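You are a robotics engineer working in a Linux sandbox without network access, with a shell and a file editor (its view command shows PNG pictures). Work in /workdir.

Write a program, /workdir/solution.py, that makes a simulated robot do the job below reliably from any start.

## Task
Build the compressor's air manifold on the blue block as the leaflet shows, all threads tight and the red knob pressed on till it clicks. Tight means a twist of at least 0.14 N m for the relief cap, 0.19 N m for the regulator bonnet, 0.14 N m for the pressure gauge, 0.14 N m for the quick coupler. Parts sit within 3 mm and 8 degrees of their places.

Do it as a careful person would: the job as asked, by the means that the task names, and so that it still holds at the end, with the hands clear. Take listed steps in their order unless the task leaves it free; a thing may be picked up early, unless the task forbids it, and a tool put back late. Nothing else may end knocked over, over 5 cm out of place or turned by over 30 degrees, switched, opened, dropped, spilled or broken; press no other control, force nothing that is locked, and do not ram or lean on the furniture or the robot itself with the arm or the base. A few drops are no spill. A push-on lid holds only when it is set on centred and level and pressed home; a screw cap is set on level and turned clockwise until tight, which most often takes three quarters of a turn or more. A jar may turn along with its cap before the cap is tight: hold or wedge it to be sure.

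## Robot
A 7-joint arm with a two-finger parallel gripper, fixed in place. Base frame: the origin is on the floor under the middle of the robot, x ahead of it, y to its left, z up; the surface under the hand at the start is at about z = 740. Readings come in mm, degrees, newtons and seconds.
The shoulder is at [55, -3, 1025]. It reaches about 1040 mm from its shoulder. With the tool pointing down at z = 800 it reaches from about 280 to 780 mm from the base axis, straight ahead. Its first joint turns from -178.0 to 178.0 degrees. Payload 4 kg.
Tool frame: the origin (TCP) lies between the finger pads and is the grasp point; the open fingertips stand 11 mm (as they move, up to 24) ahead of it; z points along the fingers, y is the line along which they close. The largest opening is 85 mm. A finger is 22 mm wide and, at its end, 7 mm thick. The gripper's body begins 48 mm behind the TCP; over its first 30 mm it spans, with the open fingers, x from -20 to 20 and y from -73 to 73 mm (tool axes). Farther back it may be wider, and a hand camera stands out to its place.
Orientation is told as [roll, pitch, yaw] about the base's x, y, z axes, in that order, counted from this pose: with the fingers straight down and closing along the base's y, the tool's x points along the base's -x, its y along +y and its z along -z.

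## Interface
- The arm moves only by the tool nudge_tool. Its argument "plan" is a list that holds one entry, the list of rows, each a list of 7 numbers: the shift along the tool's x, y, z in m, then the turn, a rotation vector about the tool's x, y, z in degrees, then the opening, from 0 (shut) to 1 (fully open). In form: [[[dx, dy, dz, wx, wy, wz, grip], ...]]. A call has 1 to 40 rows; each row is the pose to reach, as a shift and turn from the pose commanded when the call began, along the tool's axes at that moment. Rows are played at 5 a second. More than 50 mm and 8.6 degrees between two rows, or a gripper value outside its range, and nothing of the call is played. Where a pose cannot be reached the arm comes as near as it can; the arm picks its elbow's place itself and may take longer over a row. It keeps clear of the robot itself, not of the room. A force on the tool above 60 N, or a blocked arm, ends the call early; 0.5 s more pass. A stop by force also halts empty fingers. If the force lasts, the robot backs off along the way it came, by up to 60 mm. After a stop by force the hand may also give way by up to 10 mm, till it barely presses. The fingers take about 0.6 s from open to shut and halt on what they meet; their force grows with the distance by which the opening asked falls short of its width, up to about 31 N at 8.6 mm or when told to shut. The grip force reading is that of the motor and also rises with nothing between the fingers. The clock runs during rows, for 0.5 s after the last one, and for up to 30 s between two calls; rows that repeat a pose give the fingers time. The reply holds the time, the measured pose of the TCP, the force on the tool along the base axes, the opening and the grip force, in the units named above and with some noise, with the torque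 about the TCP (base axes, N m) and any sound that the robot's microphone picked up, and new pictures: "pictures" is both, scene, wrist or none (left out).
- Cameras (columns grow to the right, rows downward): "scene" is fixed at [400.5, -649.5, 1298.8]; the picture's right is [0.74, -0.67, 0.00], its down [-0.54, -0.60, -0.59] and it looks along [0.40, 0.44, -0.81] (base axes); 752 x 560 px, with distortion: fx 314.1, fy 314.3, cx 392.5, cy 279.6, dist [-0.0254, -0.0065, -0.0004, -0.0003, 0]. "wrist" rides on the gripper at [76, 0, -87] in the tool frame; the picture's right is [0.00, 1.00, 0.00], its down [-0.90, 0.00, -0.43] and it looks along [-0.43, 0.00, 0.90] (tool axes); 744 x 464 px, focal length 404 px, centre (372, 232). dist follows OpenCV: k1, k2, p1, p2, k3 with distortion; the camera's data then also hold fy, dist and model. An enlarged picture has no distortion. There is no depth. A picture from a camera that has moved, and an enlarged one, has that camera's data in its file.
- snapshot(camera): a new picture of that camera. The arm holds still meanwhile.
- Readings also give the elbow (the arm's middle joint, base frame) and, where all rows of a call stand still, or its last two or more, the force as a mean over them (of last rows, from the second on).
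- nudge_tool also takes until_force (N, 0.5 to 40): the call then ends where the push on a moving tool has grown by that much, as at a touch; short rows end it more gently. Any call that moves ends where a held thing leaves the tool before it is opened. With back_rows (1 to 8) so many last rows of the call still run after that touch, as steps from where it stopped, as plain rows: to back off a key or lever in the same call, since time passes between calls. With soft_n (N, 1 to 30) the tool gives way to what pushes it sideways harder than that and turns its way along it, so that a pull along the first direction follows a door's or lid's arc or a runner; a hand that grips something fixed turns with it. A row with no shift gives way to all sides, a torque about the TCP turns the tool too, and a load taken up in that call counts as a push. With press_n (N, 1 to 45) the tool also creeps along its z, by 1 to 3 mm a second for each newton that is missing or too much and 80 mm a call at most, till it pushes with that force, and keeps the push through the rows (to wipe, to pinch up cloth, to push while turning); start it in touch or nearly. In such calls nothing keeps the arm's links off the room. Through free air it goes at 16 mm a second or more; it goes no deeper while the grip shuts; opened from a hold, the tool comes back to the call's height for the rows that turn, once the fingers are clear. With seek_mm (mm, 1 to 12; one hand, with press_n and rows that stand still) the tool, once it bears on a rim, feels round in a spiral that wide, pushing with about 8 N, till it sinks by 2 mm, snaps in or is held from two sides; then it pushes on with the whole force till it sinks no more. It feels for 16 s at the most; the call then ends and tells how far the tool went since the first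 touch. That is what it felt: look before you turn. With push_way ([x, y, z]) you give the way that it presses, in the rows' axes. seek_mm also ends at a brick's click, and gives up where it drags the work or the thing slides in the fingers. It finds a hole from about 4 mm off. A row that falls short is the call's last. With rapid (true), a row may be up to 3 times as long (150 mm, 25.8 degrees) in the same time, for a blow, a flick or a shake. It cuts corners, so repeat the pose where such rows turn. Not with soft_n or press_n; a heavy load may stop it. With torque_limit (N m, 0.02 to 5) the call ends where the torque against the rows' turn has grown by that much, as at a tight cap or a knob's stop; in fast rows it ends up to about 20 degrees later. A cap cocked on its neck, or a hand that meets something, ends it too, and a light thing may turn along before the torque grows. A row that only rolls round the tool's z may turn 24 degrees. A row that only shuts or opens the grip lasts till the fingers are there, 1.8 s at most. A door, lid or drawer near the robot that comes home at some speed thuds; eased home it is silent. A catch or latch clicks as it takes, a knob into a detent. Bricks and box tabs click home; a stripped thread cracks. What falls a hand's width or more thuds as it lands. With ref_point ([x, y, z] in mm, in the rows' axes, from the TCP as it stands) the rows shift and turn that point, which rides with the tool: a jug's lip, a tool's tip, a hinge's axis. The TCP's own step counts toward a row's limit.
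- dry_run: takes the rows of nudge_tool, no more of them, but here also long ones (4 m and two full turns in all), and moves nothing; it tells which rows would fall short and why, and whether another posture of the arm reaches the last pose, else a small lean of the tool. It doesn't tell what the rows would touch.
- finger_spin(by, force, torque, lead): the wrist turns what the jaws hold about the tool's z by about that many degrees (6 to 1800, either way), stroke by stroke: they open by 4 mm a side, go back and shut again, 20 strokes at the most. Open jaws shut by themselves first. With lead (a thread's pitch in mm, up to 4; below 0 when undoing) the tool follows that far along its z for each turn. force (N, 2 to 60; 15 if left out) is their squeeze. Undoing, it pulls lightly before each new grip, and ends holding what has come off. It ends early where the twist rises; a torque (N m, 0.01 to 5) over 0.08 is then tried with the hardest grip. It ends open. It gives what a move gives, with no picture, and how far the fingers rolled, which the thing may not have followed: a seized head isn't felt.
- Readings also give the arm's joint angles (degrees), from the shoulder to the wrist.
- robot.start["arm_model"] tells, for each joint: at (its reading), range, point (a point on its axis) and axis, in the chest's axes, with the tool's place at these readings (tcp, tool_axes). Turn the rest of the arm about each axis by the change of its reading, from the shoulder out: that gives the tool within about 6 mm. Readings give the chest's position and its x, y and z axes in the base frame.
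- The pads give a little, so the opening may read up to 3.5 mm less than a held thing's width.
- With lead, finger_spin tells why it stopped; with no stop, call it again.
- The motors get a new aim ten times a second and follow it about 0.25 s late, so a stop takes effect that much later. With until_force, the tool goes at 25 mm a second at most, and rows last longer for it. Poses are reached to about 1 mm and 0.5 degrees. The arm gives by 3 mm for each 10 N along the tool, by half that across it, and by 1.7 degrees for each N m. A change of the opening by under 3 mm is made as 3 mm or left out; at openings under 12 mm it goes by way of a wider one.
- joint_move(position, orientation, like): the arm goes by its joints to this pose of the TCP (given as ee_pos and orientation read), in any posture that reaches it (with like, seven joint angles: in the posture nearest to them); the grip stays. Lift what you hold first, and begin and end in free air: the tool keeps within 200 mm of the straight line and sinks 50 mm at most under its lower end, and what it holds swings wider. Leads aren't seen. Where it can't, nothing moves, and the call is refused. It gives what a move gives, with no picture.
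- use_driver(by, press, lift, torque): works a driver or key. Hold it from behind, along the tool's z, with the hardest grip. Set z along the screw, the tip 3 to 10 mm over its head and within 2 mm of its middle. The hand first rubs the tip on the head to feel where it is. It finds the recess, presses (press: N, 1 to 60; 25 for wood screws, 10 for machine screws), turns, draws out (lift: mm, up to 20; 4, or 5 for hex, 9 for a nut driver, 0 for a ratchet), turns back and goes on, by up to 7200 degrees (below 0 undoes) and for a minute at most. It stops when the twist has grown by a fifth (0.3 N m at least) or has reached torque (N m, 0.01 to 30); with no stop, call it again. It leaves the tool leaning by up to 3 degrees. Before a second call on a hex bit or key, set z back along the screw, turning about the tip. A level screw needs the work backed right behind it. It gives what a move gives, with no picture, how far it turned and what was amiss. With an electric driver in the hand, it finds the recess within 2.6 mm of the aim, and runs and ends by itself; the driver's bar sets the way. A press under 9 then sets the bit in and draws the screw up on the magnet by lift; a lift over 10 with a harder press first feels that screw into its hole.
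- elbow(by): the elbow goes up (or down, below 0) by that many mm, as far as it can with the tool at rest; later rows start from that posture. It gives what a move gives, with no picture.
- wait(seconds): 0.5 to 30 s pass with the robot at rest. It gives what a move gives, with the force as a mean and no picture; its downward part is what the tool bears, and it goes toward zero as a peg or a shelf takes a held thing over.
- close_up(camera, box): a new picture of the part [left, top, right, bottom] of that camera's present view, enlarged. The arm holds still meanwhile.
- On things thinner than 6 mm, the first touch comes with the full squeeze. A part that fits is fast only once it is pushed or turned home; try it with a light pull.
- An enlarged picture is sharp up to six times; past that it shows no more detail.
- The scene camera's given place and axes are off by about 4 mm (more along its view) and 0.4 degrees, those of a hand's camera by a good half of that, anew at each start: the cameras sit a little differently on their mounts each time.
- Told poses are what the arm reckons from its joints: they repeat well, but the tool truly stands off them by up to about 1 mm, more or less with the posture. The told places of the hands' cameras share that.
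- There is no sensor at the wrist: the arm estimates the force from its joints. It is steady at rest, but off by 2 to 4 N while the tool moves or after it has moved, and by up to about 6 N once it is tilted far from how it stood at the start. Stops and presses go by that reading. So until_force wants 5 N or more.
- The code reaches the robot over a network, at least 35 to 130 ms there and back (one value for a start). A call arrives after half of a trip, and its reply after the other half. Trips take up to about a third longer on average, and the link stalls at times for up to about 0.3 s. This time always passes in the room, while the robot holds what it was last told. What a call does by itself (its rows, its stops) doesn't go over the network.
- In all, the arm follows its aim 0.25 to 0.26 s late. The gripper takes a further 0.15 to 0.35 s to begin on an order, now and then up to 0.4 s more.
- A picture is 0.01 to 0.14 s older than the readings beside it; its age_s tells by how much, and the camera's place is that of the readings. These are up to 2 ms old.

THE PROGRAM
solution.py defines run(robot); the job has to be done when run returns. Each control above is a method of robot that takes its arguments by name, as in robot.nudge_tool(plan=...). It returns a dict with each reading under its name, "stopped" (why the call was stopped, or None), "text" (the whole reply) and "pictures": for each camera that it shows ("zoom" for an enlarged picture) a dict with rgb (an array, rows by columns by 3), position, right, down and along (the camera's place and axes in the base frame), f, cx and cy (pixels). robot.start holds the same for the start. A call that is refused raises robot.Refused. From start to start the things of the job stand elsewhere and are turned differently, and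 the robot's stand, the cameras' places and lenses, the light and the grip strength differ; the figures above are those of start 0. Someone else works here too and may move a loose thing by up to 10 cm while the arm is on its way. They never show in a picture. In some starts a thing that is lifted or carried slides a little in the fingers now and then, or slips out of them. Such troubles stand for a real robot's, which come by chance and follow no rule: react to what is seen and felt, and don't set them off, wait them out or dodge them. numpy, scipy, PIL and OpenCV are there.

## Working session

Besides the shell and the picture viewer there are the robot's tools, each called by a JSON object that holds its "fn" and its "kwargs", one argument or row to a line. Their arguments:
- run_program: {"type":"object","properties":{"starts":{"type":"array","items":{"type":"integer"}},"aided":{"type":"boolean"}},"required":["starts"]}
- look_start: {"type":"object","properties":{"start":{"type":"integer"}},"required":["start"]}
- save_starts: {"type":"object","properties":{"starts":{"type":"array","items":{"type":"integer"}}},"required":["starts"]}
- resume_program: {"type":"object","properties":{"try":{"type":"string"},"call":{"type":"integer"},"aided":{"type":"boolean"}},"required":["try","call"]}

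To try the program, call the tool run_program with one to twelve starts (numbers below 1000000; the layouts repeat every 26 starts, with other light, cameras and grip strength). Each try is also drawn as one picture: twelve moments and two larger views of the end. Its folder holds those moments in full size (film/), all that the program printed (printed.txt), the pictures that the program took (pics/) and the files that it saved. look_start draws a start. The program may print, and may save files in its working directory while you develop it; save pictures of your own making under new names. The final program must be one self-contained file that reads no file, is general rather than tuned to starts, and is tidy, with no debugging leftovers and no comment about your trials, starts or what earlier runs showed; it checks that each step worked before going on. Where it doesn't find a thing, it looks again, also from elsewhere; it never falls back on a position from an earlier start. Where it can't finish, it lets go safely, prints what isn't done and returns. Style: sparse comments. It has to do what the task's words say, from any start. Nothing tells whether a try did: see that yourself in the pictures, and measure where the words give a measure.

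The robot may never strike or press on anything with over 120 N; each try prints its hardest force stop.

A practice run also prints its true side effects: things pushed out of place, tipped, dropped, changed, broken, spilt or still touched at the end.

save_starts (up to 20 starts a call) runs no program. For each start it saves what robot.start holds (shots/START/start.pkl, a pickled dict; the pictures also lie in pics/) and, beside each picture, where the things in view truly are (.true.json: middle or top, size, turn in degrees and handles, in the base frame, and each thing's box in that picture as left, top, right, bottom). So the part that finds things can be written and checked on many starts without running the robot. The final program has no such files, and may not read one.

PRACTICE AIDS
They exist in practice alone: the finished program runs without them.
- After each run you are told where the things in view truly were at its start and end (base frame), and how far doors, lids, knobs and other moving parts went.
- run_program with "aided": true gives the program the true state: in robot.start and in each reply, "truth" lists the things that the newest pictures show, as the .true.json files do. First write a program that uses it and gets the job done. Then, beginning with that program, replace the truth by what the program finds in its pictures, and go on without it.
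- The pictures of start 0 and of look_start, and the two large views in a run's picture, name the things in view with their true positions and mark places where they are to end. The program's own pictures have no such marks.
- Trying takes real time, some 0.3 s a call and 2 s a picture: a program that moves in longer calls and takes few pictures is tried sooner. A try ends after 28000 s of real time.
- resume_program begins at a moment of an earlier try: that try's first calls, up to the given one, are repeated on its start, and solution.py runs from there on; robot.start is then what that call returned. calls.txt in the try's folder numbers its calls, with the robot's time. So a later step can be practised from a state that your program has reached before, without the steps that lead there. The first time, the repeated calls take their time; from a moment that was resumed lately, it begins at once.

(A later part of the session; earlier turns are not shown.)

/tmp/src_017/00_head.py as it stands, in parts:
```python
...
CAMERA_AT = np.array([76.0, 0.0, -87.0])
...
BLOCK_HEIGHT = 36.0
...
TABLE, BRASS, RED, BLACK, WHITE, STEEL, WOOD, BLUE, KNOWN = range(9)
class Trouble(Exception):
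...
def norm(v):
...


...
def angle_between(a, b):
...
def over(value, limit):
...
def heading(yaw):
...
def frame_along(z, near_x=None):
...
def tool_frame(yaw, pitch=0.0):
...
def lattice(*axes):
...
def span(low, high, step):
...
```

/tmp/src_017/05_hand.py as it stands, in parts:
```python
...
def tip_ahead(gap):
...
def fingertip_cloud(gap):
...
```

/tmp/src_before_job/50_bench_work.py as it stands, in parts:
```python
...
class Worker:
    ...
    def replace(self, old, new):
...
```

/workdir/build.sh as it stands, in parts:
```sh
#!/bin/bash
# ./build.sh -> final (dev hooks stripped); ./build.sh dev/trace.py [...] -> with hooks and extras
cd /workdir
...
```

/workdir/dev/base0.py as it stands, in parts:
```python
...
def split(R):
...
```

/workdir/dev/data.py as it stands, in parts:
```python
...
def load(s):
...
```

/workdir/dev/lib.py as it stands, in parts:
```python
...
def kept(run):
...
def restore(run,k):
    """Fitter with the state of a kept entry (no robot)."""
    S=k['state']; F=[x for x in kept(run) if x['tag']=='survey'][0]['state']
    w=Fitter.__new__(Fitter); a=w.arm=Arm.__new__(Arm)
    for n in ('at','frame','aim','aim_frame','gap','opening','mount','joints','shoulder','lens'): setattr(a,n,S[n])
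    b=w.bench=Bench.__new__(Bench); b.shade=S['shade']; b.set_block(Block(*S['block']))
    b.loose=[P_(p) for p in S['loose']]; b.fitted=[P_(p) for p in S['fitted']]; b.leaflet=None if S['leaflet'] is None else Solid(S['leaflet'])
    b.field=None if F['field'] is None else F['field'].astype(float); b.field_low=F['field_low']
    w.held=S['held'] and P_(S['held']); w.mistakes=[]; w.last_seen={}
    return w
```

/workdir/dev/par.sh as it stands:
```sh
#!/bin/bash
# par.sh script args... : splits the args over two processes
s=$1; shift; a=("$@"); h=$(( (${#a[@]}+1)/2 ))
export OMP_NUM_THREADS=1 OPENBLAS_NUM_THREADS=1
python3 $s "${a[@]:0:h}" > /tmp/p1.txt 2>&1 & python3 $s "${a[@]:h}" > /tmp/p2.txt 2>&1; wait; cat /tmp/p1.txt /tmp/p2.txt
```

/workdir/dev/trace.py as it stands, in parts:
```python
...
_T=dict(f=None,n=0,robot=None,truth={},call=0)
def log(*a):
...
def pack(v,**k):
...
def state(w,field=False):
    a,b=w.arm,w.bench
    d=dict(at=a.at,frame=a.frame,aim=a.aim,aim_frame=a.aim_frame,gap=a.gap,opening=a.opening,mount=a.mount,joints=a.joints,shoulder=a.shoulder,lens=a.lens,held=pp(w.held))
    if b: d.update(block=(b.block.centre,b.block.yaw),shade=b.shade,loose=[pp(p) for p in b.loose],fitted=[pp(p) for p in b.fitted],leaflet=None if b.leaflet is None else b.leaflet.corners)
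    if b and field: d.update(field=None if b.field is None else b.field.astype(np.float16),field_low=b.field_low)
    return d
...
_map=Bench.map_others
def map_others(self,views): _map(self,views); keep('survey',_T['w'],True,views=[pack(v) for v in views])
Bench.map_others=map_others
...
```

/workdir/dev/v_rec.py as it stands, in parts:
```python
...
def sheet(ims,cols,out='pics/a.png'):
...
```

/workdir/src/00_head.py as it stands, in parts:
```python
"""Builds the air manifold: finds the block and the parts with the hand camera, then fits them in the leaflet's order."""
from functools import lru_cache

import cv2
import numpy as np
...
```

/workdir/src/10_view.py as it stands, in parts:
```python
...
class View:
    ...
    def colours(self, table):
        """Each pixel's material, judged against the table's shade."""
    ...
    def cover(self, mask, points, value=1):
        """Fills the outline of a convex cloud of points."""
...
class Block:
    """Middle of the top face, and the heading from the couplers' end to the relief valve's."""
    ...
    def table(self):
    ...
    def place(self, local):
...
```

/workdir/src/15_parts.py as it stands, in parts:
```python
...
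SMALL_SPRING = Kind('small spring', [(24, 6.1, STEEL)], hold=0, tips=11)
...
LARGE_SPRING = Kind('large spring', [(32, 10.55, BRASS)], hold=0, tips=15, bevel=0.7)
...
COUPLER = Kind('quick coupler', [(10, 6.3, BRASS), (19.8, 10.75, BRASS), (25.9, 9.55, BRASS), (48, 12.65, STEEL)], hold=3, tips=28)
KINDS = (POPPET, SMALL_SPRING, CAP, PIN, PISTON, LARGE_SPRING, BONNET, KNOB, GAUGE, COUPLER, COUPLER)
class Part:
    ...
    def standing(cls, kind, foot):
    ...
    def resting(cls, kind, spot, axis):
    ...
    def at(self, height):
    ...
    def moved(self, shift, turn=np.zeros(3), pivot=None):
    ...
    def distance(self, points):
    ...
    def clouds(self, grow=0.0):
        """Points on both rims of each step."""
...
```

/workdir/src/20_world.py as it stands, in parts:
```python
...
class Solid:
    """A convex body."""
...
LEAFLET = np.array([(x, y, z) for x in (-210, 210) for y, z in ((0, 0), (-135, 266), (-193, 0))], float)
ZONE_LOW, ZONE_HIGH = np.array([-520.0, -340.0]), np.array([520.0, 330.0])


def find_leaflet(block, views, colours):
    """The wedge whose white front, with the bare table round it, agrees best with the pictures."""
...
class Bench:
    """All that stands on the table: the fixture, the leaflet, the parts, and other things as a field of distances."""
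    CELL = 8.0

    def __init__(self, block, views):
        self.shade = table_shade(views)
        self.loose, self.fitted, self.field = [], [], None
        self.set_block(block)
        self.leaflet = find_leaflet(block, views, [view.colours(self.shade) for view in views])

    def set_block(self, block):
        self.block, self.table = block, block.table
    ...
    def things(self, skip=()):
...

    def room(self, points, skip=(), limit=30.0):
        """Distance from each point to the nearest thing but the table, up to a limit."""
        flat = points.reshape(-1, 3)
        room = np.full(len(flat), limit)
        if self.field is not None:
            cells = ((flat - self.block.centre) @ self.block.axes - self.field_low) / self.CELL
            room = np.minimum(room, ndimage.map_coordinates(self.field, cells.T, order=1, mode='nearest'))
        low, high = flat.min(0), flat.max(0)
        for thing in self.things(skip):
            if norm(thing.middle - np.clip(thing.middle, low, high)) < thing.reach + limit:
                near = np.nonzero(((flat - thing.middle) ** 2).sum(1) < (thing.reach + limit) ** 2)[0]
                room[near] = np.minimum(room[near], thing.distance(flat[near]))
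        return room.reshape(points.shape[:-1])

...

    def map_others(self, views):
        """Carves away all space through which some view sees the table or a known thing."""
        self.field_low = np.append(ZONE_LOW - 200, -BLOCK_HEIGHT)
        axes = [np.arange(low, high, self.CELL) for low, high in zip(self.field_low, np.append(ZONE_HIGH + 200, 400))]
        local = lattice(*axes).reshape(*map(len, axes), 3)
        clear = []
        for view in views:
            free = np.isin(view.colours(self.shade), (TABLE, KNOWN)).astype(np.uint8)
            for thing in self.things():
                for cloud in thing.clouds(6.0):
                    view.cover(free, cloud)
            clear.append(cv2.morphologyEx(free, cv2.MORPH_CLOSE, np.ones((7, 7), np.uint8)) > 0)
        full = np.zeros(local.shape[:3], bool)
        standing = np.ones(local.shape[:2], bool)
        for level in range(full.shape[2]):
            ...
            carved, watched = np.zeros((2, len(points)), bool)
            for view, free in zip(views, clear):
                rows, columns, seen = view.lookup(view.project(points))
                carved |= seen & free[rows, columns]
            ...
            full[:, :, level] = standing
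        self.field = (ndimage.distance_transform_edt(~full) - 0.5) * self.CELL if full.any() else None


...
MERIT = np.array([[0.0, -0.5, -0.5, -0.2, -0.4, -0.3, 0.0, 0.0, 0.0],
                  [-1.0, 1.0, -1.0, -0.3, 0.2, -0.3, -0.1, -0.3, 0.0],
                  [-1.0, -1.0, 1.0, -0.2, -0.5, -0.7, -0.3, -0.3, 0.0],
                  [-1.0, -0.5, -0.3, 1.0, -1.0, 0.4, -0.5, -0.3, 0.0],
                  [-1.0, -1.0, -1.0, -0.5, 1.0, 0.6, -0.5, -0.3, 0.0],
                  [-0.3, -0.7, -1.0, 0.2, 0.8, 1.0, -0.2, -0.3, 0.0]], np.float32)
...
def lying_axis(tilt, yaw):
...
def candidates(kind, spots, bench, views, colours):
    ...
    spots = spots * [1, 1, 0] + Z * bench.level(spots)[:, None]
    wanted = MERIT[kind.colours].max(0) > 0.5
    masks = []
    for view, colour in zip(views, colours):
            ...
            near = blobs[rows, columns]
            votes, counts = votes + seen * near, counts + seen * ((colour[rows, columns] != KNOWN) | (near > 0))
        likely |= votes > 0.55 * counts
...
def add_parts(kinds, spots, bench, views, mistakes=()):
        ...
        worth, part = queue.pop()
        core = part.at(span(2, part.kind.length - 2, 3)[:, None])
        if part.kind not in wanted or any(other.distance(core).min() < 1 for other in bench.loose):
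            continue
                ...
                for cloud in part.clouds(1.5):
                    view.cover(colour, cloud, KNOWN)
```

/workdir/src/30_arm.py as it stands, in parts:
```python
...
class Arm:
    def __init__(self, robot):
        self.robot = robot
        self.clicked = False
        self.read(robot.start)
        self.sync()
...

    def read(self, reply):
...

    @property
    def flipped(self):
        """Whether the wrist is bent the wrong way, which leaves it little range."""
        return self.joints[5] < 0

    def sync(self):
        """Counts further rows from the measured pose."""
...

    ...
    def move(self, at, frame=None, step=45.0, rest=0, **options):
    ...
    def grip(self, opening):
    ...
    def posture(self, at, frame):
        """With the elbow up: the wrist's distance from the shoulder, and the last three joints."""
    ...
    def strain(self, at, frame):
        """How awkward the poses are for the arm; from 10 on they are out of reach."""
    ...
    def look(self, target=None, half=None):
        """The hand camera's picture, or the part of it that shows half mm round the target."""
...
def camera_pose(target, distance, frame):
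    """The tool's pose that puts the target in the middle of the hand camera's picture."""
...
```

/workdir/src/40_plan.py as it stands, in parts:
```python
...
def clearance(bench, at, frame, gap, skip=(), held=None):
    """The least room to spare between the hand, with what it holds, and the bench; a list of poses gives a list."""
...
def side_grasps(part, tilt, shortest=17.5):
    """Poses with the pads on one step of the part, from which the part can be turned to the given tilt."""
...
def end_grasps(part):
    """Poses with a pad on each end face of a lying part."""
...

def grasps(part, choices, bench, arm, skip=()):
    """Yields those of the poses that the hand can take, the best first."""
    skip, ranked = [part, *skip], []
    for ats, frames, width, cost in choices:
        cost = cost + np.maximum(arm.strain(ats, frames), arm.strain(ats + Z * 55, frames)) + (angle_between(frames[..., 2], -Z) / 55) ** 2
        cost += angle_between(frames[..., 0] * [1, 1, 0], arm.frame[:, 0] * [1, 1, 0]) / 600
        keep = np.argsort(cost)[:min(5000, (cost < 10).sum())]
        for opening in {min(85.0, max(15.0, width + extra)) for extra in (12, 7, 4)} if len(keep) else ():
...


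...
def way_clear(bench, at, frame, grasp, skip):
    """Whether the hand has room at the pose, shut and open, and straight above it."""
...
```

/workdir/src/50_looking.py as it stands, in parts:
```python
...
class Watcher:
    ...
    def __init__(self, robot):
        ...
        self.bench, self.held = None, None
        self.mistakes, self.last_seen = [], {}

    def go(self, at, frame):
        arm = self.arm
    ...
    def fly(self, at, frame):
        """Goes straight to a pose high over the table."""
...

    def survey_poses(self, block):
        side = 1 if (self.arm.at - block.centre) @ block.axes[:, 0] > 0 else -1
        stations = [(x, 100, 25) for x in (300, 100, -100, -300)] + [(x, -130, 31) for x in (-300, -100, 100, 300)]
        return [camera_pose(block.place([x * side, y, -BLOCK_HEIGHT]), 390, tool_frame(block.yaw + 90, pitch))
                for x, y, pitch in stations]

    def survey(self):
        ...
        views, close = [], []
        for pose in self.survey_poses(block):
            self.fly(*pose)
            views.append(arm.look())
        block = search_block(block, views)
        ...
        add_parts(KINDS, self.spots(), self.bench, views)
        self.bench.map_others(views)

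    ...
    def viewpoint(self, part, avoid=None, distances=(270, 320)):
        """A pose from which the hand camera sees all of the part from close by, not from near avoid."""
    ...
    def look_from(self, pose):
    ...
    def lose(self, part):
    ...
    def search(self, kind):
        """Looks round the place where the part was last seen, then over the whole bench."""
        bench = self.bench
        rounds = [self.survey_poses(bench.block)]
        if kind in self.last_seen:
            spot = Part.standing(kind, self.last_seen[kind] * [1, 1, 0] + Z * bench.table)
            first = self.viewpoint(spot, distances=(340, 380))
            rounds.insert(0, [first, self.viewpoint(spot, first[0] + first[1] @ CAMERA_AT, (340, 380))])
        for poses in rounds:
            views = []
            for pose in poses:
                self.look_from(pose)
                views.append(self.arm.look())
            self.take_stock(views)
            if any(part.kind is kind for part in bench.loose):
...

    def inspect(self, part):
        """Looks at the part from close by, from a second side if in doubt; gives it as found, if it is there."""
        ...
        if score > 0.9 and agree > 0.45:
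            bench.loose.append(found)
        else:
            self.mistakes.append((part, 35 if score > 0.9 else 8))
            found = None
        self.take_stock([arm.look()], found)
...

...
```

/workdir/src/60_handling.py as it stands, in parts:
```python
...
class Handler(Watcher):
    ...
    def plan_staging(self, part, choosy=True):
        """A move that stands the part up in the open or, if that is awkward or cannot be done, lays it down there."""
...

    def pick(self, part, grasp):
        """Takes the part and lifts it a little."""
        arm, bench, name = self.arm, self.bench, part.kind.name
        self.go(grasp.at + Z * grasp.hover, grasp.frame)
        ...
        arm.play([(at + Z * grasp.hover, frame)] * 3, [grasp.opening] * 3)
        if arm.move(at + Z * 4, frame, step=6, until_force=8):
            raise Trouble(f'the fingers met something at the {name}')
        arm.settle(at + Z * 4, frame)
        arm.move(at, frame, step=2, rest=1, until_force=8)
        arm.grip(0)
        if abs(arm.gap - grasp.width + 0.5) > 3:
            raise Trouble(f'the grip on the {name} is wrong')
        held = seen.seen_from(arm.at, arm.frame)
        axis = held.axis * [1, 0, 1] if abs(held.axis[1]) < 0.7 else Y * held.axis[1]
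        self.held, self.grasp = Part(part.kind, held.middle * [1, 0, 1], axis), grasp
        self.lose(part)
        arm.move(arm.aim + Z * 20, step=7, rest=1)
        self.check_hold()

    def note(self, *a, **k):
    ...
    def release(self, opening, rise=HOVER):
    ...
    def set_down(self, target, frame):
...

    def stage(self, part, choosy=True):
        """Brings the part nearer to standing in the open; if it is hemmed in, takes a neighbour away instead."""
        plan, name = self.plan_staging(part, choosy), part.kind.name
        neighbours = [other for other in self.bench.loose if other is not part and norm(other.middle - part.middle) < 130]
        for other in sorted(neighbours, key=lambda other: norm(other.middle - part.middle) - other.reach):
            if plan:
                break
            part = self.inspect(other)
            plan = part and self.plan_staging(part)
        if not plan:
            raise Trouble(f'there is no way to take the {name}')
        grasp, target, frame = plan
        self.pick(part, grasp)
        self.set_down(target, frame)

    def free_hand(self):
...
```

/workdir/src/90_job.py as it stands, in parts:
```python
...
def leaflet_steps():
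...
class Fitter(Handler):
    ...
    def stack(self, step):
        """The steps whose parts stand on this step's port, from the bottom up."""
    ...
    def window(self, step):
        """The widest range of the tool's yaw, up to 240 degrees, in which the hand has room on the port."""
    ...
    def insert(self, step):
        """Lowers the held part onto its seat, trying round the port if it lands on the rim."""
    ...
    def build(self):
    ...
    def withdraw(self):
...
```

```bash
cd /workdir && cp -r src src_023 && python3 - <<'EOF'
def edit(p, *pairs):
    s=open(p).read()
    for a,b in pairs:
        assert s.count(a)==1,(p,a,s.count(a))
        s=s.replace(a,b)
    open(p,'w').write(s)

edit('src/15_parts.py',
('''    @property
    def tilt(self):''','''    @property
    def core(self):
        return self.at(span(2, self.kind.length - 2, 3)[:, None])

    @property
    def tilt(self):'''))

edit('src/20_world.py',
('''    def room(self, points, skip=(), limit=30.0):
        """Distance from each point to the nearest thing but the table, up to a limit."""
        flat = points.reshape(-1, 3)
        room = np.full(len(flat), limit)
        if self.field is not None:
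            cells = ((flat - self.block.centre) @ self.block.axes - self.field_low) / self.CELL
            room = np.minimum(room, ndimage.map_coordinates(self.field, cells.T, order=1, mode='nearest'))
''','''    def to_others(self, points):
        if self.field is None:
            return np.full(len(points), np.inf)
        cells = ((points - self.block.centre) @ self.block.axes - FIELD_LOW) / CELL
        return ndimage.map_coordinates(self.field, cells.T, order=1, mode='nearest')

    def room(self, points, skip=(), limit=30.0):
        """Distance from each point to the nearest thing but the table, up to a limit."""
        flat = points.reshape(-1, 3)
        room = np.minimum(limit, self.to_others(flat))
'''),
('''ZONE_LOW, ZONE_HIGH = np.array([-520.0, -340.0]), np.array([520.0, 330.0])
''','''FIELD_LOW, FIELD_HIGH, CELL = np.array([-720, -540, -BLOCK_HEIGHT]), np.array([720, 530, 400]), 8.0
'''),
('''distances."""
    CELL = 8.0
''','''distances."""
'''),
('''        self.leaflet = find_leaflet(block, views, [view.colours(self.shade) for view in views])
''','''        colours = [view.colours(self.shade) for view in views]
        self.leaflet = find_leaflet(block, views, colours)
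        self.views, self.known = views, [np.isin(colour, (TABLE, KNOWN)).astype(np.uint8) for colour in colours]
'''),
('''    def map_others(self, views):
        """Carves away all space through which some view sees the table or a known thing."""
        self.field_low = np.append(ZONE_LOW - 200, -BLOCK_HEIGHT)
        axes = [np.arange(low, high, self.CELL) for low, high in zip(self.field_low, np.append(ZONE_HIGH + 200, 400))]
        local = lattice(*axes).reshape(*map(len, axes), 3)
        clear = []
        for view in views:
            free = np.isin(view.colours(self.shade), (TABLE, KNOWN)).astype(np.uint8)
            for thing in self.things():
                for cloud in thing.clouds(6.0):
                    view.cover(free, cloud)
            clear.append(cv2.morphologyEx(free, cv2.MORPH_CLOSE, np.ones((7, 7), np.uint8)) > 0)
''','''    def map_others(self, things):
        """Adds the things to those that are known, and carves away all space through which a first view sees such or the table."""
        axes = [np.arange(low, high, CELL) for low, high in zip(FIELD_LOW, FIELD_HIGH)]
        local = lattice(*axes).reshape(*map(len, axes), 3)
        clear = []
        for view, known in zip(self.views, self.known):
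            for thing in things:
                for cloud in thing.clouds(6.0):
                    view.cover(known, cloud)
            clear.append(cv2.morphologyEx(known, cv2.MORPH_CLOSE, np.ones((7, 7), np.uint8)) > 0)
'''),
("for view, free in zip(views, clear):","for view, free in zip(self.views, clear):"),
("- 0.5) * self.CELL if","- 0.5) * CELL if"),
('''    wanted = MERIT[kind.colours].max(0) > 0.5
''','''    merit = MERIT[kind.colours].max(0)
    wanted, telling = merit > 0.5, (merit <= 0) & (np.arange(len(merit)) != KNOWN)
'''),
("counts + seen * ((colour[rows, columns] != KNOWN) | (near > 0))","counts + seen * (telling[colour[rows, columns]] | near)"),
('''        core = part.at(span(2, part.kind.length - 2, 3)[:, None])
        if part.kind not in wanted or any(other.distance(core).min() < 1''','''        if part.kind not in wanted or any(other.distance(part.core).min() < 1'''),
('''                    view.cover(colour, cloud, KNOWN)
''','''                    view.cover(colour, cloud, KNOWN)


'''))

edit('src/40_plan.py',
('''def grasps(part, choices, bench, arm, skip=()):
    """Yields those of the poses that the hand can take, the best first."""
    skip, ranked = [part, *skip], []
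''','''def pinches(part):
    """Poses with the pads on the part's outermost points along any level line, which is enough to drag it."""
    points, choices = np.vstack(part.clouds()), []
    lean, aside, depth = lattice(span(-30, 30, 15), span(-9, 9, 1.5), (2, 5)).T
    for closing in heading(np.arange(0, 360, 7.5)):
        reach = points @ closing
        ends = np.array([points[reach < reach.min() + 0.3].mean(0), points[reach > reach.max() - 0.3].mean(0)])
        width, skew = np.ptp(reach), angle_between(ends[1] - ends[0], closing)
        if width < 80 and skew < 30:
            along = heading(lean + 180) @ frame_along(closing, Z).T
            frames = np.stack([np.cross(closing, along), np.tile(closing, (len(along), 1)), along], -1)
            ats = ends.mean(0) - aside[:, None] * frames[..., 0] - (tip_ahead(width) - depth)[:, None] * along
            touch = (ends - ats[:, None]) @ frames
            inset = np.minimum(11 - abs(touch[..., 0]), tip_ahead(width) - touch[..., 2]).min(1)
            choices.append((ats, frames, width, skew / 12 + over(5, inset) / 2 + 10 * (inset < 1)))
    return choices


def drag_way(part, grasp, bench):
    """The shift along the table that takes the gripped part farthest from all else, if any gains room."""
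    outline, ways = np.vstack(part.clouds()), heading(np.arange(0, 360, 15.0)) * 40
    paths = ways[:, None] * span(0, 1, 0.15)[:, None]
    room = bench.room(outline + paths[:, :, None], [part], 60.0).min(-1)
    for index in np.argsort(-room[:, -1]):
        if (room[index, -1] > room[index, 0] + 6 and room[index].min() > room[index, 0] - 0.3
                and clearance(bench, grasp.at + paths[index], grasp.frame, grasp.width, [part]).min() > 0
                and way_clear(bench, grasp.at + ways[index], grasp.frame, grasp, [part])):
            return ways[index]


def grasps(part, choices, bench, arm):
    """Yields those of the poses that the hand can take, the best first."""
    skip, ranked = [part], []
'''),
('''        keep = np.argsort(cost)[:min(5000''','''        for failed in arm.failed:
            cost += 2 * (norm(ats - failed.at) < 8) * (abs(frames[..., 1] @ failed.frame[:, 1]) > 0.97)
        keep = np.argsort(cost)[:min(5000'''))

edit('src/30_arm.py',
("        self.clicked = False\n","        self.clicked, self.failed = False, []\n"))

edit('src/50_looking.py',
('''        self.mistakes, self.last_seen = [], {}
''','''        self.mistakes, self.last_seen = [], {}
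        self.dice = np.random.default_rng(0)
'''),
('''    def survey_poses(self, block):
        side = 1 if (self.arm.at - block.centre) @ block.axes[:, 0] > 0 else -1
        stations = [(x, 100, 25) for x in (300, 100, -100, -300)] + [(x, -130, 31) for x in (-300, -100, 100, 300)]
        return [camera_pose(block.place([x * side, y, -BLOCK_HEIGHT]), 390, tool_frame(block.yaw + 90, pitch))
                for x, y, pitch in stations]
''','''    def stations(self, block):
        """Spots on the table to look at, along the block's near side and back along its far side."""
        side = 1 if (self.arm.at - block.centre) @ block.axes[:, 0] > 0 else -1
        return [block.place([x * side * np.sign(y), y, -BLOCK_HEIGHT]) for y in (100, -130) for x in (300, 100, -100, -300)]
'''),
('''        for pose in self.survey_poses(block):
            self.fly(*pose)
''','''        for spot, pitch in zip(self.stations(block), np.repeat((25, 31), 4)):
            self.fly(*camera_pose(spot, 390, tool_frame(block.yaw + 90, pitch)))
'''),
("self.bench.map_others(views)","self.bench.map_others(self.bench.things())"),
('''        """Looks round the place where the part was last seen, then over the whole bench."""
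        bench = self.bench
        rounds = [self.survey_poses(bench.block)]
        if kind in self.last_seen:
            spot = Part.standing(kind, self.last_seen[kind] * [1, 1, 0] + Z * bench.table)
            first = self.viewpoint(spot, distances=(340, 380))
            rounds.insert(0, [first, self.viewpoint(spot, first[0] + first[1] @ CAMERA_AT, (340, 380))])
        for poses in rounds:
            views = []
            for pose in poses:
                self.look_from(pose)
                views.append(self.arm.look())
''','''        """Looks round the place where the part was last seen, then over the whole bench, each time from elsewhere."""
        bench = self.bench
        rounds = [[self.last_seen[kind]] * 2] * (kind in self.last_seen) + [self.stations(bench.block)]
        for spots in rounds:
            views = []
            for spot in spots:
                target = Part.standing(kind, (spot + self.dice.uniform(-50, 50, 3)) * [1, 1, 0] + Z * bench.table)
                self.look_from(self.viewpoint(target, views[-1].at if views else None, (340, 380)))
                views.append(self.arm.look())
'''),
('''            bench.loose.append(found)
        else:''','''            bench.loose.append(found)
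            if bench.to_others(found.core).min() < 2:
                bench.map_others([found])
        else:'''))

edit('src/60_handling.py',
('''    def pick(self, part, grasp):
        """Takes the part and lifts it a little."""
''','''    def grip(self, part, grasp):
        """Goes down round the part and shuts the fingers; gives the part as it was last seen."""
'''),
('''        if arm.move(at + Z * 4, frame, step=6, until_force=8):
            raise''','''        if arm.move(at + Z * 4, frame, step=6, until_force=8):
            arm.failed.append(grasp)
            raise'''),
('''        arm.grip(0)
        if abs(arm.gap - grasp.width + 0.5) > 3:
            raise Trouble(f'the grip on the {name} is wrong')
''','''        arm.grip(0)
        return seen

    def pick(self, part, grasp):
        """Takes the part and lifts it a little."""
        arm, seen = self.arm, self.grip(part, grasp)
        if abs(arm.gap - grasp.width + 0.5) > 3:
            arm.failed.append(grasp)
            raise Trouble(f'the grip on the {part.kind.name} is wrong')
'''),
('''    def stage(self, part, choosy=True):
        """Brings the part nearer to standing in the open; if it is hemmed in, takes a neighbour away instead."""
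        plan, name = self.plan_staging(part, choosy), part.kind.name
        neighbours = [other for other in self.bench.loose if other is not part and norm(other.middle - part.middle) < 130]
        for other in sorted(neighbours, key=lambda other: norm(other.middle - part.middle) - other.reach):
            if plan:
                break
            part = self.inspect(other)
            plan = part and self.plan_staging(part)
        if not plan:
            raise Trouble(f'there is no way to take the {name}')
        grasp, target, frame = plan
        self.pick(part, grasp)
        self.set_down(target, frame)
''','''    def carry(self, part, choosy=True):
        """Brings the part nearer to standing in the open; whether there was a way to."""
        plan = self.plan_staging(part, choosy)
        if plan:
            self.pick(part, plan[0])
            self.set_down(*plan[1:])
        return bool(plan)

    def drag(self, part):
        """Slides the part away from what hems it in; whether there was a way to."""
        arm = self.arm
        for grasp in islice(grasps(part, pinches(part), self.bench, arm), 30):
            way = drag_way(part, grasp, self.bench)
            if way is not None:
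                self.grip(part, grasp)
                start = arm.at
                arm.move(arm.aim + way + Z, step=3, rest=1, until_force=10)
                self.note('drag', way=way, width=grasp.width, gap=arm.gap, went=arm.at - start)
                self.lose(part)
                self.bench.loose.append(part.moved((arm.at - start) * [1, 1, 0]))
                self.release(grasp.opening, grasp.hover)
                return True
        return False

    def in_the_way(self, part):
        """The loose parts round this one, the nearest first, and whether it could be taken without them."""
        bench = self.bench
        loose, near = bench.loose, [other for other in bench.loose if other is not part and norm(other.middle - part.middle) < 130]
        bench.loose = [other for other in loose if other not in near]
        to_blame = bool(near and self.plan_staging(part))
        bench.loose = loose
        return sorted(near, key=lambda other: other.distance(part.core).min()), to_blame

    def stage(self, part, choosy=True):
        """Carries the part into the open; if it is hemmed in, takes a neighbour away or drags it free."""
        if self.carry(part, choosy):
            return
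        neighbours, to_blame = self.in_the_way(part)
        if not to_blame and self.drag(part):
            return
        for other in neighbours:
            other = other in self.bench.loose and self.inspect(other)
            if other and (self.carry(other) or self.drag(other)):
                return
        if not (part in self.bench.loose and self.drag(part)):
            raise Trouble(f'there is no way to take the {part.kind.name}')
'''))
edit('src/00_head.py',("from functools import lru_cache\n","from functools import lru_cache\nfrom itertools import islice\n"))
edit('dev/trace.py',
("d.update(field=None if b.field is None else b.field.astype(np.float16),field_low=b.field_low)","d.update(field=None if b.field is None else b.field.astype(np.float16))"),
("def map_others(self,views): _map(self,views); keep('survey',_T['w'],True,views=[pack(v) for v in views])",
 "def map_others(self,things):\n    _map(self,things)\n    if len(things)>1: keep('survey',_T['w'],True,views=[pack(v) for v in self.views])\n    else: log('REMAP',things[0].kind.name)"))
edit('dev/lib.py',("; b.field_low=F['field_low']",""),("w.mistakes=[]; w.last_seen={}","w.mistakes=[]; w.last_seen={}; a.failed=[]; w.dice=np.random.default_rng(0)"))
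EOF
cd dev && cat > t_18.py <<'EOF'
from lib import *
import time
for run in ('023_start18','023_start44'):
  for K in [k for k in kept(run) if k['tag']=='trouble'][::2]:
    w=restore(run,K); b=w.bench
    q=min([p for p in b.loose if p.kind is COUPLER],key=lambda p:norm(p.middle-b.block.centre))
    t0=time.time()
    print(((q.middle-b.block.centre)@b.block.axes).round(1),(q.axis@b.block.axes).round(2),b.room(np.vstack(q.clouds()),[q]).min().round(1))
    for g in islice(grasps(q,pinches(q),b,w.arm),2):
        way=drag_way(q,g,b)
        print('   ',round(g.cost,1),'lean',round(angle_between(g.frame[:,2],-Z)),round(g.width,1),round(g.opening,1),g.held.middle.round(1),g.held.axis.round(2),clearance(b,g.at,g.frame,g.opening,[q]).round(1),None if way is None else (way@b.block.axes).round(),'%.1fs'%(time.time()-t0))
EOF
python3 t_18.py
```

```text
[-35.5  46.  -23.4] [-0.92  0.39  0.  ] 0.7
    2.3 lean 0 51.6 63.6 [ 1.4 -1.3 15.3] [-0.39  0.92 -0.  ] 5.6 [10. 39.  0.] 0.2s
    2.5 lean 0 51.6 63.6 [ 2.9 -1.3 15.3] [-0.39  0.92 -0.  ] 7.1 [10. 39.  0.] 0.3s
[-35.4  46.  -23.4] [-0.92  0.38  0.  ] 0.7
    2.3 lean 0 51.6 63.6 [ 1.4 -1.3 15.3] [-0.39  0.92 -0.  ] 5.6 [10. 39.  0.] 0.2s
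    2.4 lean 0 51.6 63.6 [ 2.9 -1.3 15.3] [-0.39  0.92 -0.  ] 7.1 [10. 39.  0.] 0.3s
[-35.5  46.1 -23.4] [-0.92  0.38  0.  ] 0.9
    2.3 lean 0 51.6 63.6 [ 1.4 -1.3 15.3] [-0.38  0.92 -0.  ] 5.7 [10. 39.  0.] 0.2s
    2.4 lean 0 51.6 63.6 [ 2.9 -1.3 15.3] [-0.38  0.92 -0.  ] 7.2 [10. 39.  0.] 0.3s
[-35.5  46.3 -23.3] [-0.92  0.38  0.  ] 1.0
    2.3 lean 0 51.6 63.6 [ 1.4 -1.3 15.3] [-0.38  0.92 -0.  ] 5.8 [-0. 40.  0.] 0.2s
    2.4 lean 0 51.6 63.6 [ 2.9 -1.3 15.3] [-0.38  0.92 -0.  ] 7.3 [-0. 40.  0.] 0.3s
[-35.8  46.3 -23.3] [-0.92  0.39  0.  ] 0.9
    2.3 lean 0 51.6 63.6 [ 1.4 -1.3 15.3] [-0.39  0.92 -0.  ] 5.9 [ 0. 40.  0.] 0.2s
    2.4 lean 0 51.6 63.6 [ 2.9 -1.3 15.3] [-0.39  0.92 -0.  ] 7.4 [ 0. 40.  0.] 0.2s
[-35.3  46.4 -23.3] [-0.92  0.39  0.  ] 1.0
    2.3 lean 0 51.6 63.6 [ 1.4 -1.3 15.3] [-0.39  0.92 -0.  ] 6.0 [ 0. 40.  0.] 0.2s
    2.4 lean 0 51.6 63.6 [ 2.9 -1.3 15.3] [-0.39  0.92 -0.  ] 7.5 [ 0. 40.  0.] 0.2s
[-36.   46.4 -23.3] [-0.92  0.39  0.  ] 1.1
    2.3 lean 0 51.6 63.6 [ 1.4 -1.3 15.3] [-0.39  0.92 -0.  ] 6.1 [ 0. 40.  0.] 0.2s
    2.4 lean 0 51.6 63.6 [ 2.9 -1.3 15.3] [-0.39  0.92 -0.  ] 7.6 [ 0. 40.  0.] 0.2s
[-35.5  46.5 -23.3] [-0.92  0.39  0.  ] 1.2
    2.2 lean 0 51.6 63.6 [ 1.4 -1.3 15.3] [-0.39  0.92 -0.  ] 6.2 [ 0. 40.  0.] 0.2s
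    2.4 lean 0 51.6 63.6 [ 2.9 -1.3 15.3] [-0.39  0.92 -0.  ] 7.7 [ 0. 40.  0.] 0.2s
```

```bash
cd /workdir/dev && cat t_survey.py | head -40; cat > t_sim.py <<'EOF'
"""Planner-level run of the whole job on made-up layouts (no pictures, no physics)."""
from lib import *
import lib,time,os,traceback
RUNS=[os.path.basename(d) for pat in ('019','023') for d in sorted(glob.glob(f'/workdir/runs/{pat}_start*'))]
if not os.path.exists('simbase.pkl'):
    pickle.dump([(r,[k for k in kept(r) if k['tag']=='survey'][0]['state']) for r in RUNS],open('simbase.pkl','wb'))
BASE=pickle.load(open('simbase.pkl','rb'))
EMP={}
for r,S in BASE:
    B=Block(*S['block'])
    for n,m,a in S['loose']: EMP.setdefault(n,[]).append(((m-B.centre)@B.axes,a))
class FakeArm(Arm):
    def __init__(s,S):
        for n in ('at','frame','aim','aim_frame','gap','opening','mount','joints','shoulder','lens'): setattr(s,n,S[n])
        s.failed=[]; s.clicked=True; s.twist=0; s.block_at=0; s.worst=0
    def play(s,poses,openings=None,**k):
        s.at,s.frame=poses[-1][0].copy(),poses[-1][1]; s.sync()
        if openings: s.opening=openings[-1]
        s.gap=max(s.opening,s.block_at)
        st,tw,bend,roll=s.posture(s.at,s.frame); s.joints=np.array([0,0,0,90,0,bend,roll])
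        if st>736 or bend>121: s.worst+=1
    def look(s,*a): return None
class Sim(Fitter):
    def __init__(s,S,rng):
        s.arm=FakeArm(S); b=s.bench=Bench.__new__(Bench); b.set_block(Block(*S['block'])); b.fitted=[]; b.loose=[]
        b.leaflet=None if S['leaflet'] is None else Solid(S['leaflet']); b.field=None if S['field'] is None else S['field'].astype(float)
        s.held=None; s.mistakes=[]; s.last_seen={}; s.steps=leaflet_steps(); s.events=[]; s.rng=rng
        s.robot=type('R',(),dict(Refused=type('Refused',(Exception,),{})))
        for kind in KINDS:
            for _ in range(300):
                m,a=EMP[kind.name][rng.integers(len(EMP[kind.name]))]
                tilt=angle_between(a,Z); racked=kind in (SMALL_SPRING,LARGE_SPRING)
                spot=b.block.place(m*[1,1,0]+rng.normal(0,1,3)*([10,2,0] if racked else [35,35,0]))*[1,1,0]
                tilt=0 if tilt<10 else min(kind.tilts,key=lambda t:abs(t-tilt))
                p=Part.resting(kind,spot+Z*(b.table+24*racked),lying_axis(tilt,rng.uniform(0,360)))
                if racked: ok=all(o.distance(np.vstack(p.clouds())).min()>0.5 for o in b.loose)
                else:
                    room=b.room(s.dense(p)).min(); ok=room>0.3 and (room<12 or rng.random()<TIGHT) and norm(p.middle[:2])<900
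                if ok: break
            b.loose.append(p)
    def dense(s,p):
        return np.vstack([c[:16]*k+c[16:]*(1-k) for c in p.clouds() for k in (0,.25,.5,.75,1)])
    def note(s,tag,**k):
        if tag=='trouble': s.events.append('T:'+str(k['trouble']))
        if tag=='drag': s.events.append('drag '+s.dragged)
    def lift_elbow(s,*a): pass
    def unwind(s,at): pass
    def inspect(s,part):
        s.look_from(s.viewpoint(part)); return part
    def grip(s,part,grasp):
        s.go(grasp.at+Z*grasp.hover,grasp.frame); s.arm.block_at=grasp.width-.5; s.arm.play([(grasp.at,grasp.frame)],[0]); s.dragged=part.kind.name
        s.events.append('grip'); s.costs.append((round(grasp.cost,1),part.kind.name)); return part
    def look_at_held(s): pass
    def release(s,*a): s.arm.block_at=0; Fitter.release(s,*a)
    def sight_block(s,step): step.block=s.bench.block
    def lower(s,at): s.arm.move(at)
    def screw(s,step): s.window(step)
    def press(s,step): pass
    def seen_on_port(s,step): return step.standing(step.block,step.home)
TIGHT=float(os.environ.get('TIGHT',0.3))
if __name__=='__main__':
  for seed in map(int,sys.argv[1:]):
    rng=np.random.default_rng(seed); r,S=BASE[rng.integers(len(BASE))]
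    w=Sim(S,rng); w.costs=[]; t0=time.time(); res='ok'
    try: w.build(); w.withdraw()
    except Trouble as t: res='FAIL '+str(t)
    except Exception: res='CRASH '+traceback.format_exc()[-600:]
    ev=[e for e in w.events if e!='grip']
    print(seed,r,res,'grips',w.events.count('grip'),'maxcost',max(w.costs,default=0),'reach',w.arm.worst,{e:ev.count(e) for e in ev},'%.0fs'%(time.time()-t0),flush=True)
EOF
python3 t_sim.py 0 && time bash par.sh t_sim.py $(seq 1 24)
```

```text
import sys,glob,os,time,json; sys.path.insert(0,'/workdir/dev')
from lib import *
def truth(s):
    return json.load(open(f'/workdir/shots/{s}/pics/000_scene.true.json'))['things']
def world(run):
    f=f'/tmp/w_{run}.pkl'
    k=pickle.load(open(f'/workdir/runs/{run}/keep.pkl','rb'))
    while k['tag']!='survey': k=[x for x in kept(run) if x['tag']=='survey'][0]
    views=[mkview(d,k['state']['mount']) for d in k['views']]
    if not os.path.exists(f):
        b0=Block(*k['state']['block']); t0=time.time(); b=search_block(b0,views); t=time.time()-t0
        wrong=fit_block(Block(b.place(X*15),b.yaw),views,np.zeros(6),(3,2,1),mount_slack=(2.5,.3))[2]
        b,m,ag=fit_block(b,views,np.zeros(6),(3,2,1),mount_slack=(2.5,.3))
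        print(run,'block',(b.centre-b0.centre).round(1),'agree %.2f wrong %.2f %.1fs'%(ag,wrong,t))
        if norm(b.centre-b0.centre)<10: b,m=b0,k['state']['mount']
        pickle.dump((b.centre,b.yaw,m),open(f,'wb'))
    c,y,m=pickle.load(open(f,'rb'))
    for v in views: v.set_mount(m)
    return Bench(Block(c,y),views),views
if __name__=='__main__':
  for run in sys.argv[1:]:
    B,V=world(run); T=truth(run.split('start')[1]); t0=time.time()
    spots=B.block.place(lattice(span(-450,450,3),span(-320,300,3),(0,)))
    add_parts(KINDS,spots,B,V); out=[]
    for p in B.loose:
        ok=[t for t in T if t['name']==p.kind.name and norm(np.array(t['centre'])-p.middle)<8]
        sh=judge(p,NO_SHIFT,V,[B.unexplained(v,[p]) for v in V])[0][0]; ag=refine(p,B,V,p)[1]
        if not ok or ag<0.5 or sh<0.4 or abs(ok[0]['tilt']-p.tilt)>10: out.append('%s%s s%.2f a%.2f'%('' if ok else 'FALSE ',p.kind.name[-9:],sh,ag)+(' tilt %d/%d'%(ok[0]['tilt'],p.tilt) if ok and abs(ok[0]['tilt']-p.tilt)>10 else ''))
    miss=list(KINDS); [miss.remove(p.kind) for p in B.loose]
    print(run[4:],'%.0fs'%(time.time()-t0),'|'.join(out),'MISSING %s'%[k.name for k in miss] if miss else '',flush=True)
0 023_start41 ok grips 22 maxcost (np.float64(9.0), 'quick coupler') reach 0 {} 23s
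1 019_start9 ok grips 17 maxcost (np.float64(8.9), 'quick coupler') reach 0 {} 6s
2 023_start41 ok grips 21 maxcost (np.float64(4.8), 'quick coupler') reach 0 {} 20s
3 023_start40 ok grips 19 maxcost (np.float64(8.3), 'quick coupler') reach 0 {} 18s
4 023_start18 ok grips 20 maxcost (np.float64(9.5), 'quick coupler') reach 0 {} 16s
5 023_start17 FAIL there is no way to take the relief cap grips 2 maxcost (np.float64(1.6), 'small spring') reach 0 {'T:there is no way to take the relief cap': 8} 80s
6 019_start8 ok grips 20 maxcost (np.float64(8.1), 'quick coupler') reach 0 {} 9s
7 023_start43 ok grips 19 maxcost (np.float64(5.0), 'relief cap') reach 0 {} 18s
8 023_start18 ok grips 18 maxcost (np.float64(8.1), 'quick coupler') reach 0 {} 8s
9 019_start8 ok grips 18 maxcost (np.float64(5.2), 'quick coupler') reach 0 {} 8s
10 023_start39 ok grips 21 maxcost (np.float64(9.2), 'relief poppet') reach 0 {} 9s
11 019_start12 ok grips 17 maxcost (np.float64(5.2), 'quick coupler') reach 0 {} 5s
12 023_start15 ok grips 21 maxcost (np.float64(8.6), 'relief poppet') reach 0 {} 16s
13 023_start42 ok grips 22 maxcost (np.float64(11.5), 'quick coupler') reach 0 {} 9s
14 019_start12 ok grips 17 maxcost (np.float64(5.9), 'relief poppet') reach 0 {} 10s
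15 023_start43 ok grips 21 maxcost (np.float64(8.3), 'relief poppet') reach 0 {} 12s
16 023_start13 ok grips 18 maxcost (np.float64(5.8), 'quick coupler') reach 0 {} 23s
17 023_start18 ok grips 22 maxcost (np.float64(7.3), 'pressure gauge') reach 0 {} 16s
18 023_start42 ok grips 23 maxcost (np.float64(16.4), 'quick coupler') reach 0 {} 10s
19 023_start15 ok grips 16 maxcost (np.float64(6.2), 'relief cap') reach 0 {} 6s
20 023_start42 ok grips 17 maxcost (np.float64(5.3), 'relief cap') reach 0 {} 7s
21 019_start5 ok grips 22 maxcost (np.float64(10.0), 'quick coupler') reach 0 {} 23s
22 023_start39 ok grips 19 maxcost (np.float64(5.6), 'quick coupler') reach 0 {} 14s
23 019_start0 ok grips 19 maxcost (np.float64(7.1), 'quick coupler') reach 0 {} 17s
24 019_start7 ok grips 19 maxcost (np.float64(5.0), 'regulator bonnet') reach 0 {} 20s
real	3m33.680s
user	6m15.070s
sys	0m1.654s
```

```bash
cd /workdir/dev; cat > t_sim1.py <<'EOF'
from t_sim import *
ims=[]
for seed in map(int,sys.argv[1:]):
    rng=np.random.default_rng(seed); r,S=BASE[rng.integers(len(BASE))]
    w=Sim(S,rng); w.costs=[]
    class Stop(Exception): pass
    def note(tag,**k):
        if tag=='trouble': print(seed,k['trouble']); raise Stop
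        if tag=='drag': print('drag',k)
    w.note=note
    try: w.build()
    except Stop: pass
    b=w.bench
    g=b.block.place(lattice(span(-480,480,1.5),span(-330,250,1.5),(0,)))*[1,1,0]; shape=(641,388)
    im=np.zeros((len(g),3),np.uint8)+40
    for h in (3,12,22,34,50,100):
        p=g+Z*(b.table+h)
        im[b.to_others(p)<0]=(100+h,0,0); F=b.field; b.field=None
        im[b.room(p,b.loose,1.)<0]=(0,80+h,160); b.field=F
        for q in b.loose: im[q.distance(p)<0]=(200,200,2*h)
    im=np.ascontiguousarray(im.reshape(*shape,3).transpose(1,0,2)[:,::-1])
    for q in b.loose:
        l=(q.middle-b.block.centre)@b.block.axes
        cv2.putText(im,q.kind.name.split()[1][:4],(int(640-(l[0]+480)/1.5)+8,int((l[1]+330)/1.5)),0,0.4,(255,255,255))
    ims.append(im); pickle.dump(0,open('/tmp/x','wb'))
sheet(ims,2,'a.png')
EOF
python3 t_sim1.py 5; (TIGHT=0.15 bash par.sh t_sim.py $(seq 100 179) > /tmp/sim1.txt 2>&1 &)
```

```text
5 there is no way to take the relief cap
```

View /workdir/pics/a.png

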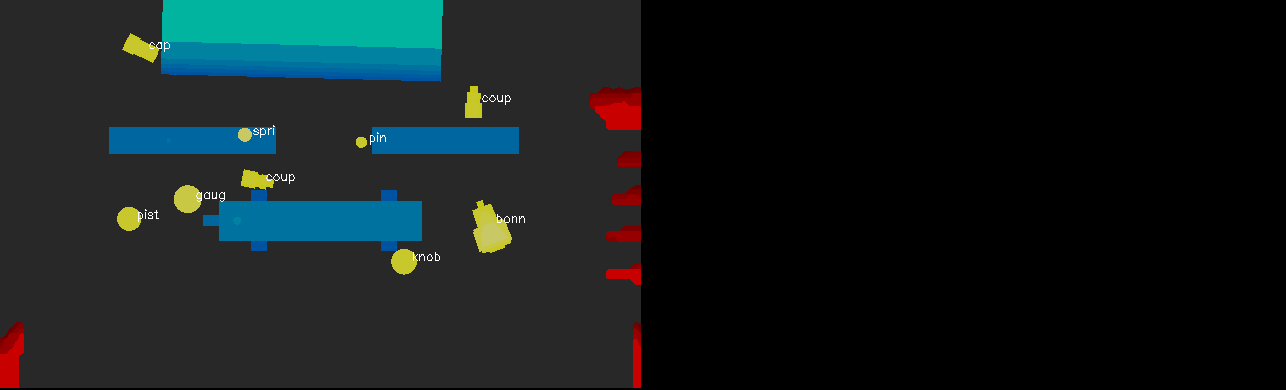

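```bash
cd /workdir/dev && cat > t_sim2.py <<'EOF'
from t_sim import *
import lib,inspect as I
seed=int(sys.argv[1]); name=sys.argv[2]
rng=np.random.default_rng(seed); r,S=BASE[rng.integers(len(BASE))]
w=Sim(S,rng); b=w.bench; q=[p for p in b.loose if name in p.kind.name][0]
print(q.middle,q.axis)
src=open('/workdir/src/40_plan.py').read().replace('[:500]','[:5000]'); exec(src,lib.__dict__)
for nm,ch in (('up',side_grasps(q,0)),('lie',side_grasps(q,q.kind.tilts[0])),('end',end_grasps(q)),('pinch',pinches(q))):
    t0=time.time(); g=next(lib.grasps(q,ch,b,w.arm),None)
    print(nm,[ (len(c[0]),int((c[3]+w.arm.strain(c[0],c[1])<10).sum())) for c in ch][:4],g and (round(g.cost,1),angle_between(g.frame[:,2],-Z).round(),g.opening),round(time.time()-t0,1))
EOF
python3 t_sim2.py 5 cap
```

```text
[864.36427511 184.53707071 755.17394456] [-0.42927087 -0.90020147 -0.0732382 ]
up [(4480, 836), (6720, 3183)] None 4.4
lie [(8960, 1324), (13440, 2407)] None 5.3
end [(450, 150)] None 0.0
pinch [(130, 0), (130, 0), (130, 0), (130, 0)] None 0.0
```

```bash
cd /workdir/dev && cat >> t_sim2.py <<'EOF'
rows=[]
for ats,frames,width,cost in side_grasps(q,q.kind.tilts[0],7):
    st=np.maximum(w.arm.strain(ats,frames),w.arm.strain(ats+Z*55,frames)); c=cost+st+(angle_between(frames[...,2],-Z)/55)**2
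    op=width+4
    tips=np.vstack([fingertip_cloud(op), fingertip_cloud(width)[::2]])
    pts=ats[:,None]+tips@np.swapaxes(frames,1,2)
    room,h=b.room(pts,[q],10.).min(1),pts[...,2].min(1)-b.table
    ok=np.nonzero((room>0.8)&(h>1.2)&(cost<10))[0]
    print(width,len(ok),(c[ok]<10).sum())
    for k in ok[::3]:
        cl=clearance(b,ats[k],frames[k],op,[q])
        rows.append((cl,c[k],st[k],cost[k],angle_between(frames[k][:,2],-Z),frames[k][:,2].round(2),frames[k][:,0].round(2),np.array(w.arm.posture(ats[k],frames[k])).round()))
for r in sorted([r for r in rows if r[0]>0],key=lambda r:r[1])[:5]: print(r)
print()
for r in sorted([r for r in rows if r[1]<10],key=lambda r:-r[0])[:5]: print(r)
EOF
sed -i 's/^for nm,ch in (/for nm,ch in () and (/' t_sim2.py; python3 t_sim2.py 5 cap | sed 's/np.float64//g; s/array//g' | cut -c1-260
```

```text
[864.36427511 184.53707071 755.17394456] [-0.42927087 -0.90020147 -0.0732382 ]
28.3 2548 248
23.5 1664 209
((1.1449372296287492), (16.122144119199778), (12.04062593035055), (3.9436942546565192), (20.418555309642716), ([ 0.34, -0.09, -0.94]), ([0.43, 0.9 , 0.07]), ([735.,  11.,  73.,  44.]))
((1.0839053986890803), (16.515423349508527), (11.95390516065929), (4.423694254656531), (20.418555309642716), ([ 0.34, -0.09, -0.94]), ([0.43, 0.9 , 0.07]), ([734.,  11.,  72.,  44.]))
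((1.2059690605684181), (16.728939997741143), (12.12742180889193), (4.463694254656508), (20.418555309642716), ([ 0.34, -0.09, -0.94]), ([0.43, 0.9 , 0.07]), ([735.,  11.,  75.,  45.]))
((0.82757170874238), (16.88977469552825), (12.138256506678996), (4.613694254656549), (20.4185553096427), ([ 0.34, -0.09, -0.94]), ([-0.43, -0.9 , -0.07]), ([ 732.,   11.,   69., -136.]))
((1.2059690605684181), (17.28102793559478), (12.679509746745563), (4.463694254656509), (20.4185553096427), ([ 0.34, -0.09, -0.94]), ([-0.43, -0.9 , -0.07]), ([ 735.,   11.,   75., -135.]))

((-2.1712440750825124), (7.7382179479556), (0.2862024462260516), (7.200367269690785), (27.590503835871825), ([ 0.44,  0.15, -0.89]), ([0.33, 0.89, 0.31]), ([691.,   4.,  41.,  55.]))
((-3.7518341898208973), (6.759920704625353), (0.24475598983586774), (6.263516482750722), (27.590503835871825), ([ 0.44,  0.15, -0.89]), ([0.33, 0.89, 0.31]), ([688.,   4.,  41.,  56.]))
((-3.823379797870672), (8.341020661672339), (0.2332485433900905), (7.856123886243486), (27.590503835871825), ([ 0.44,  0.15, -0.89]), ([0.33, 0.89, 0.31]), ([688.,   4.,  41.,  56.]))
((-4.0099218621449495), (6.071832660864299), (0.6762137970205413), (5.1439706318049945), (27.59050383587181), ([ 0.44,  0.15, -0.89]), ([-0.33, -0.89, -0.31]), ([ 689.,    4.,   41., -124.]))
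((-4.356259822580853), (7.092930618915977), (0.6633997738303756), (6.1778826130468385), (27.59050383587181), ([ 0.44,  0.15, -0.89]), ([-0.33, -0.89, -0.31]), ([ 688.,    4.,   41., -124.]))
```

{"fn": "save_starts", "kwargs": {
  "starts": [13,14,15,16,17,18]
}}

```text
shots/13: start.pkl, pics/000_scene.true.json, pics/000_wrist.true.json
shots/14: start.pkl, pics/000_scene.true.json, pics/000_wrist.true.json
shots/15: start.pkl, pics/000_scene.true.json, pics/000_wrist.true.json
shots/16: start.pkl, pics/000_scene.true.json, pics/000_wrist.true.json
shots/17: start.pkl, pics/000_scene.true.json, pics/000_wrist.true.json
shots/18: start.pkl, pics/000_scene.true.json, pics/000_wrist.true.json
```

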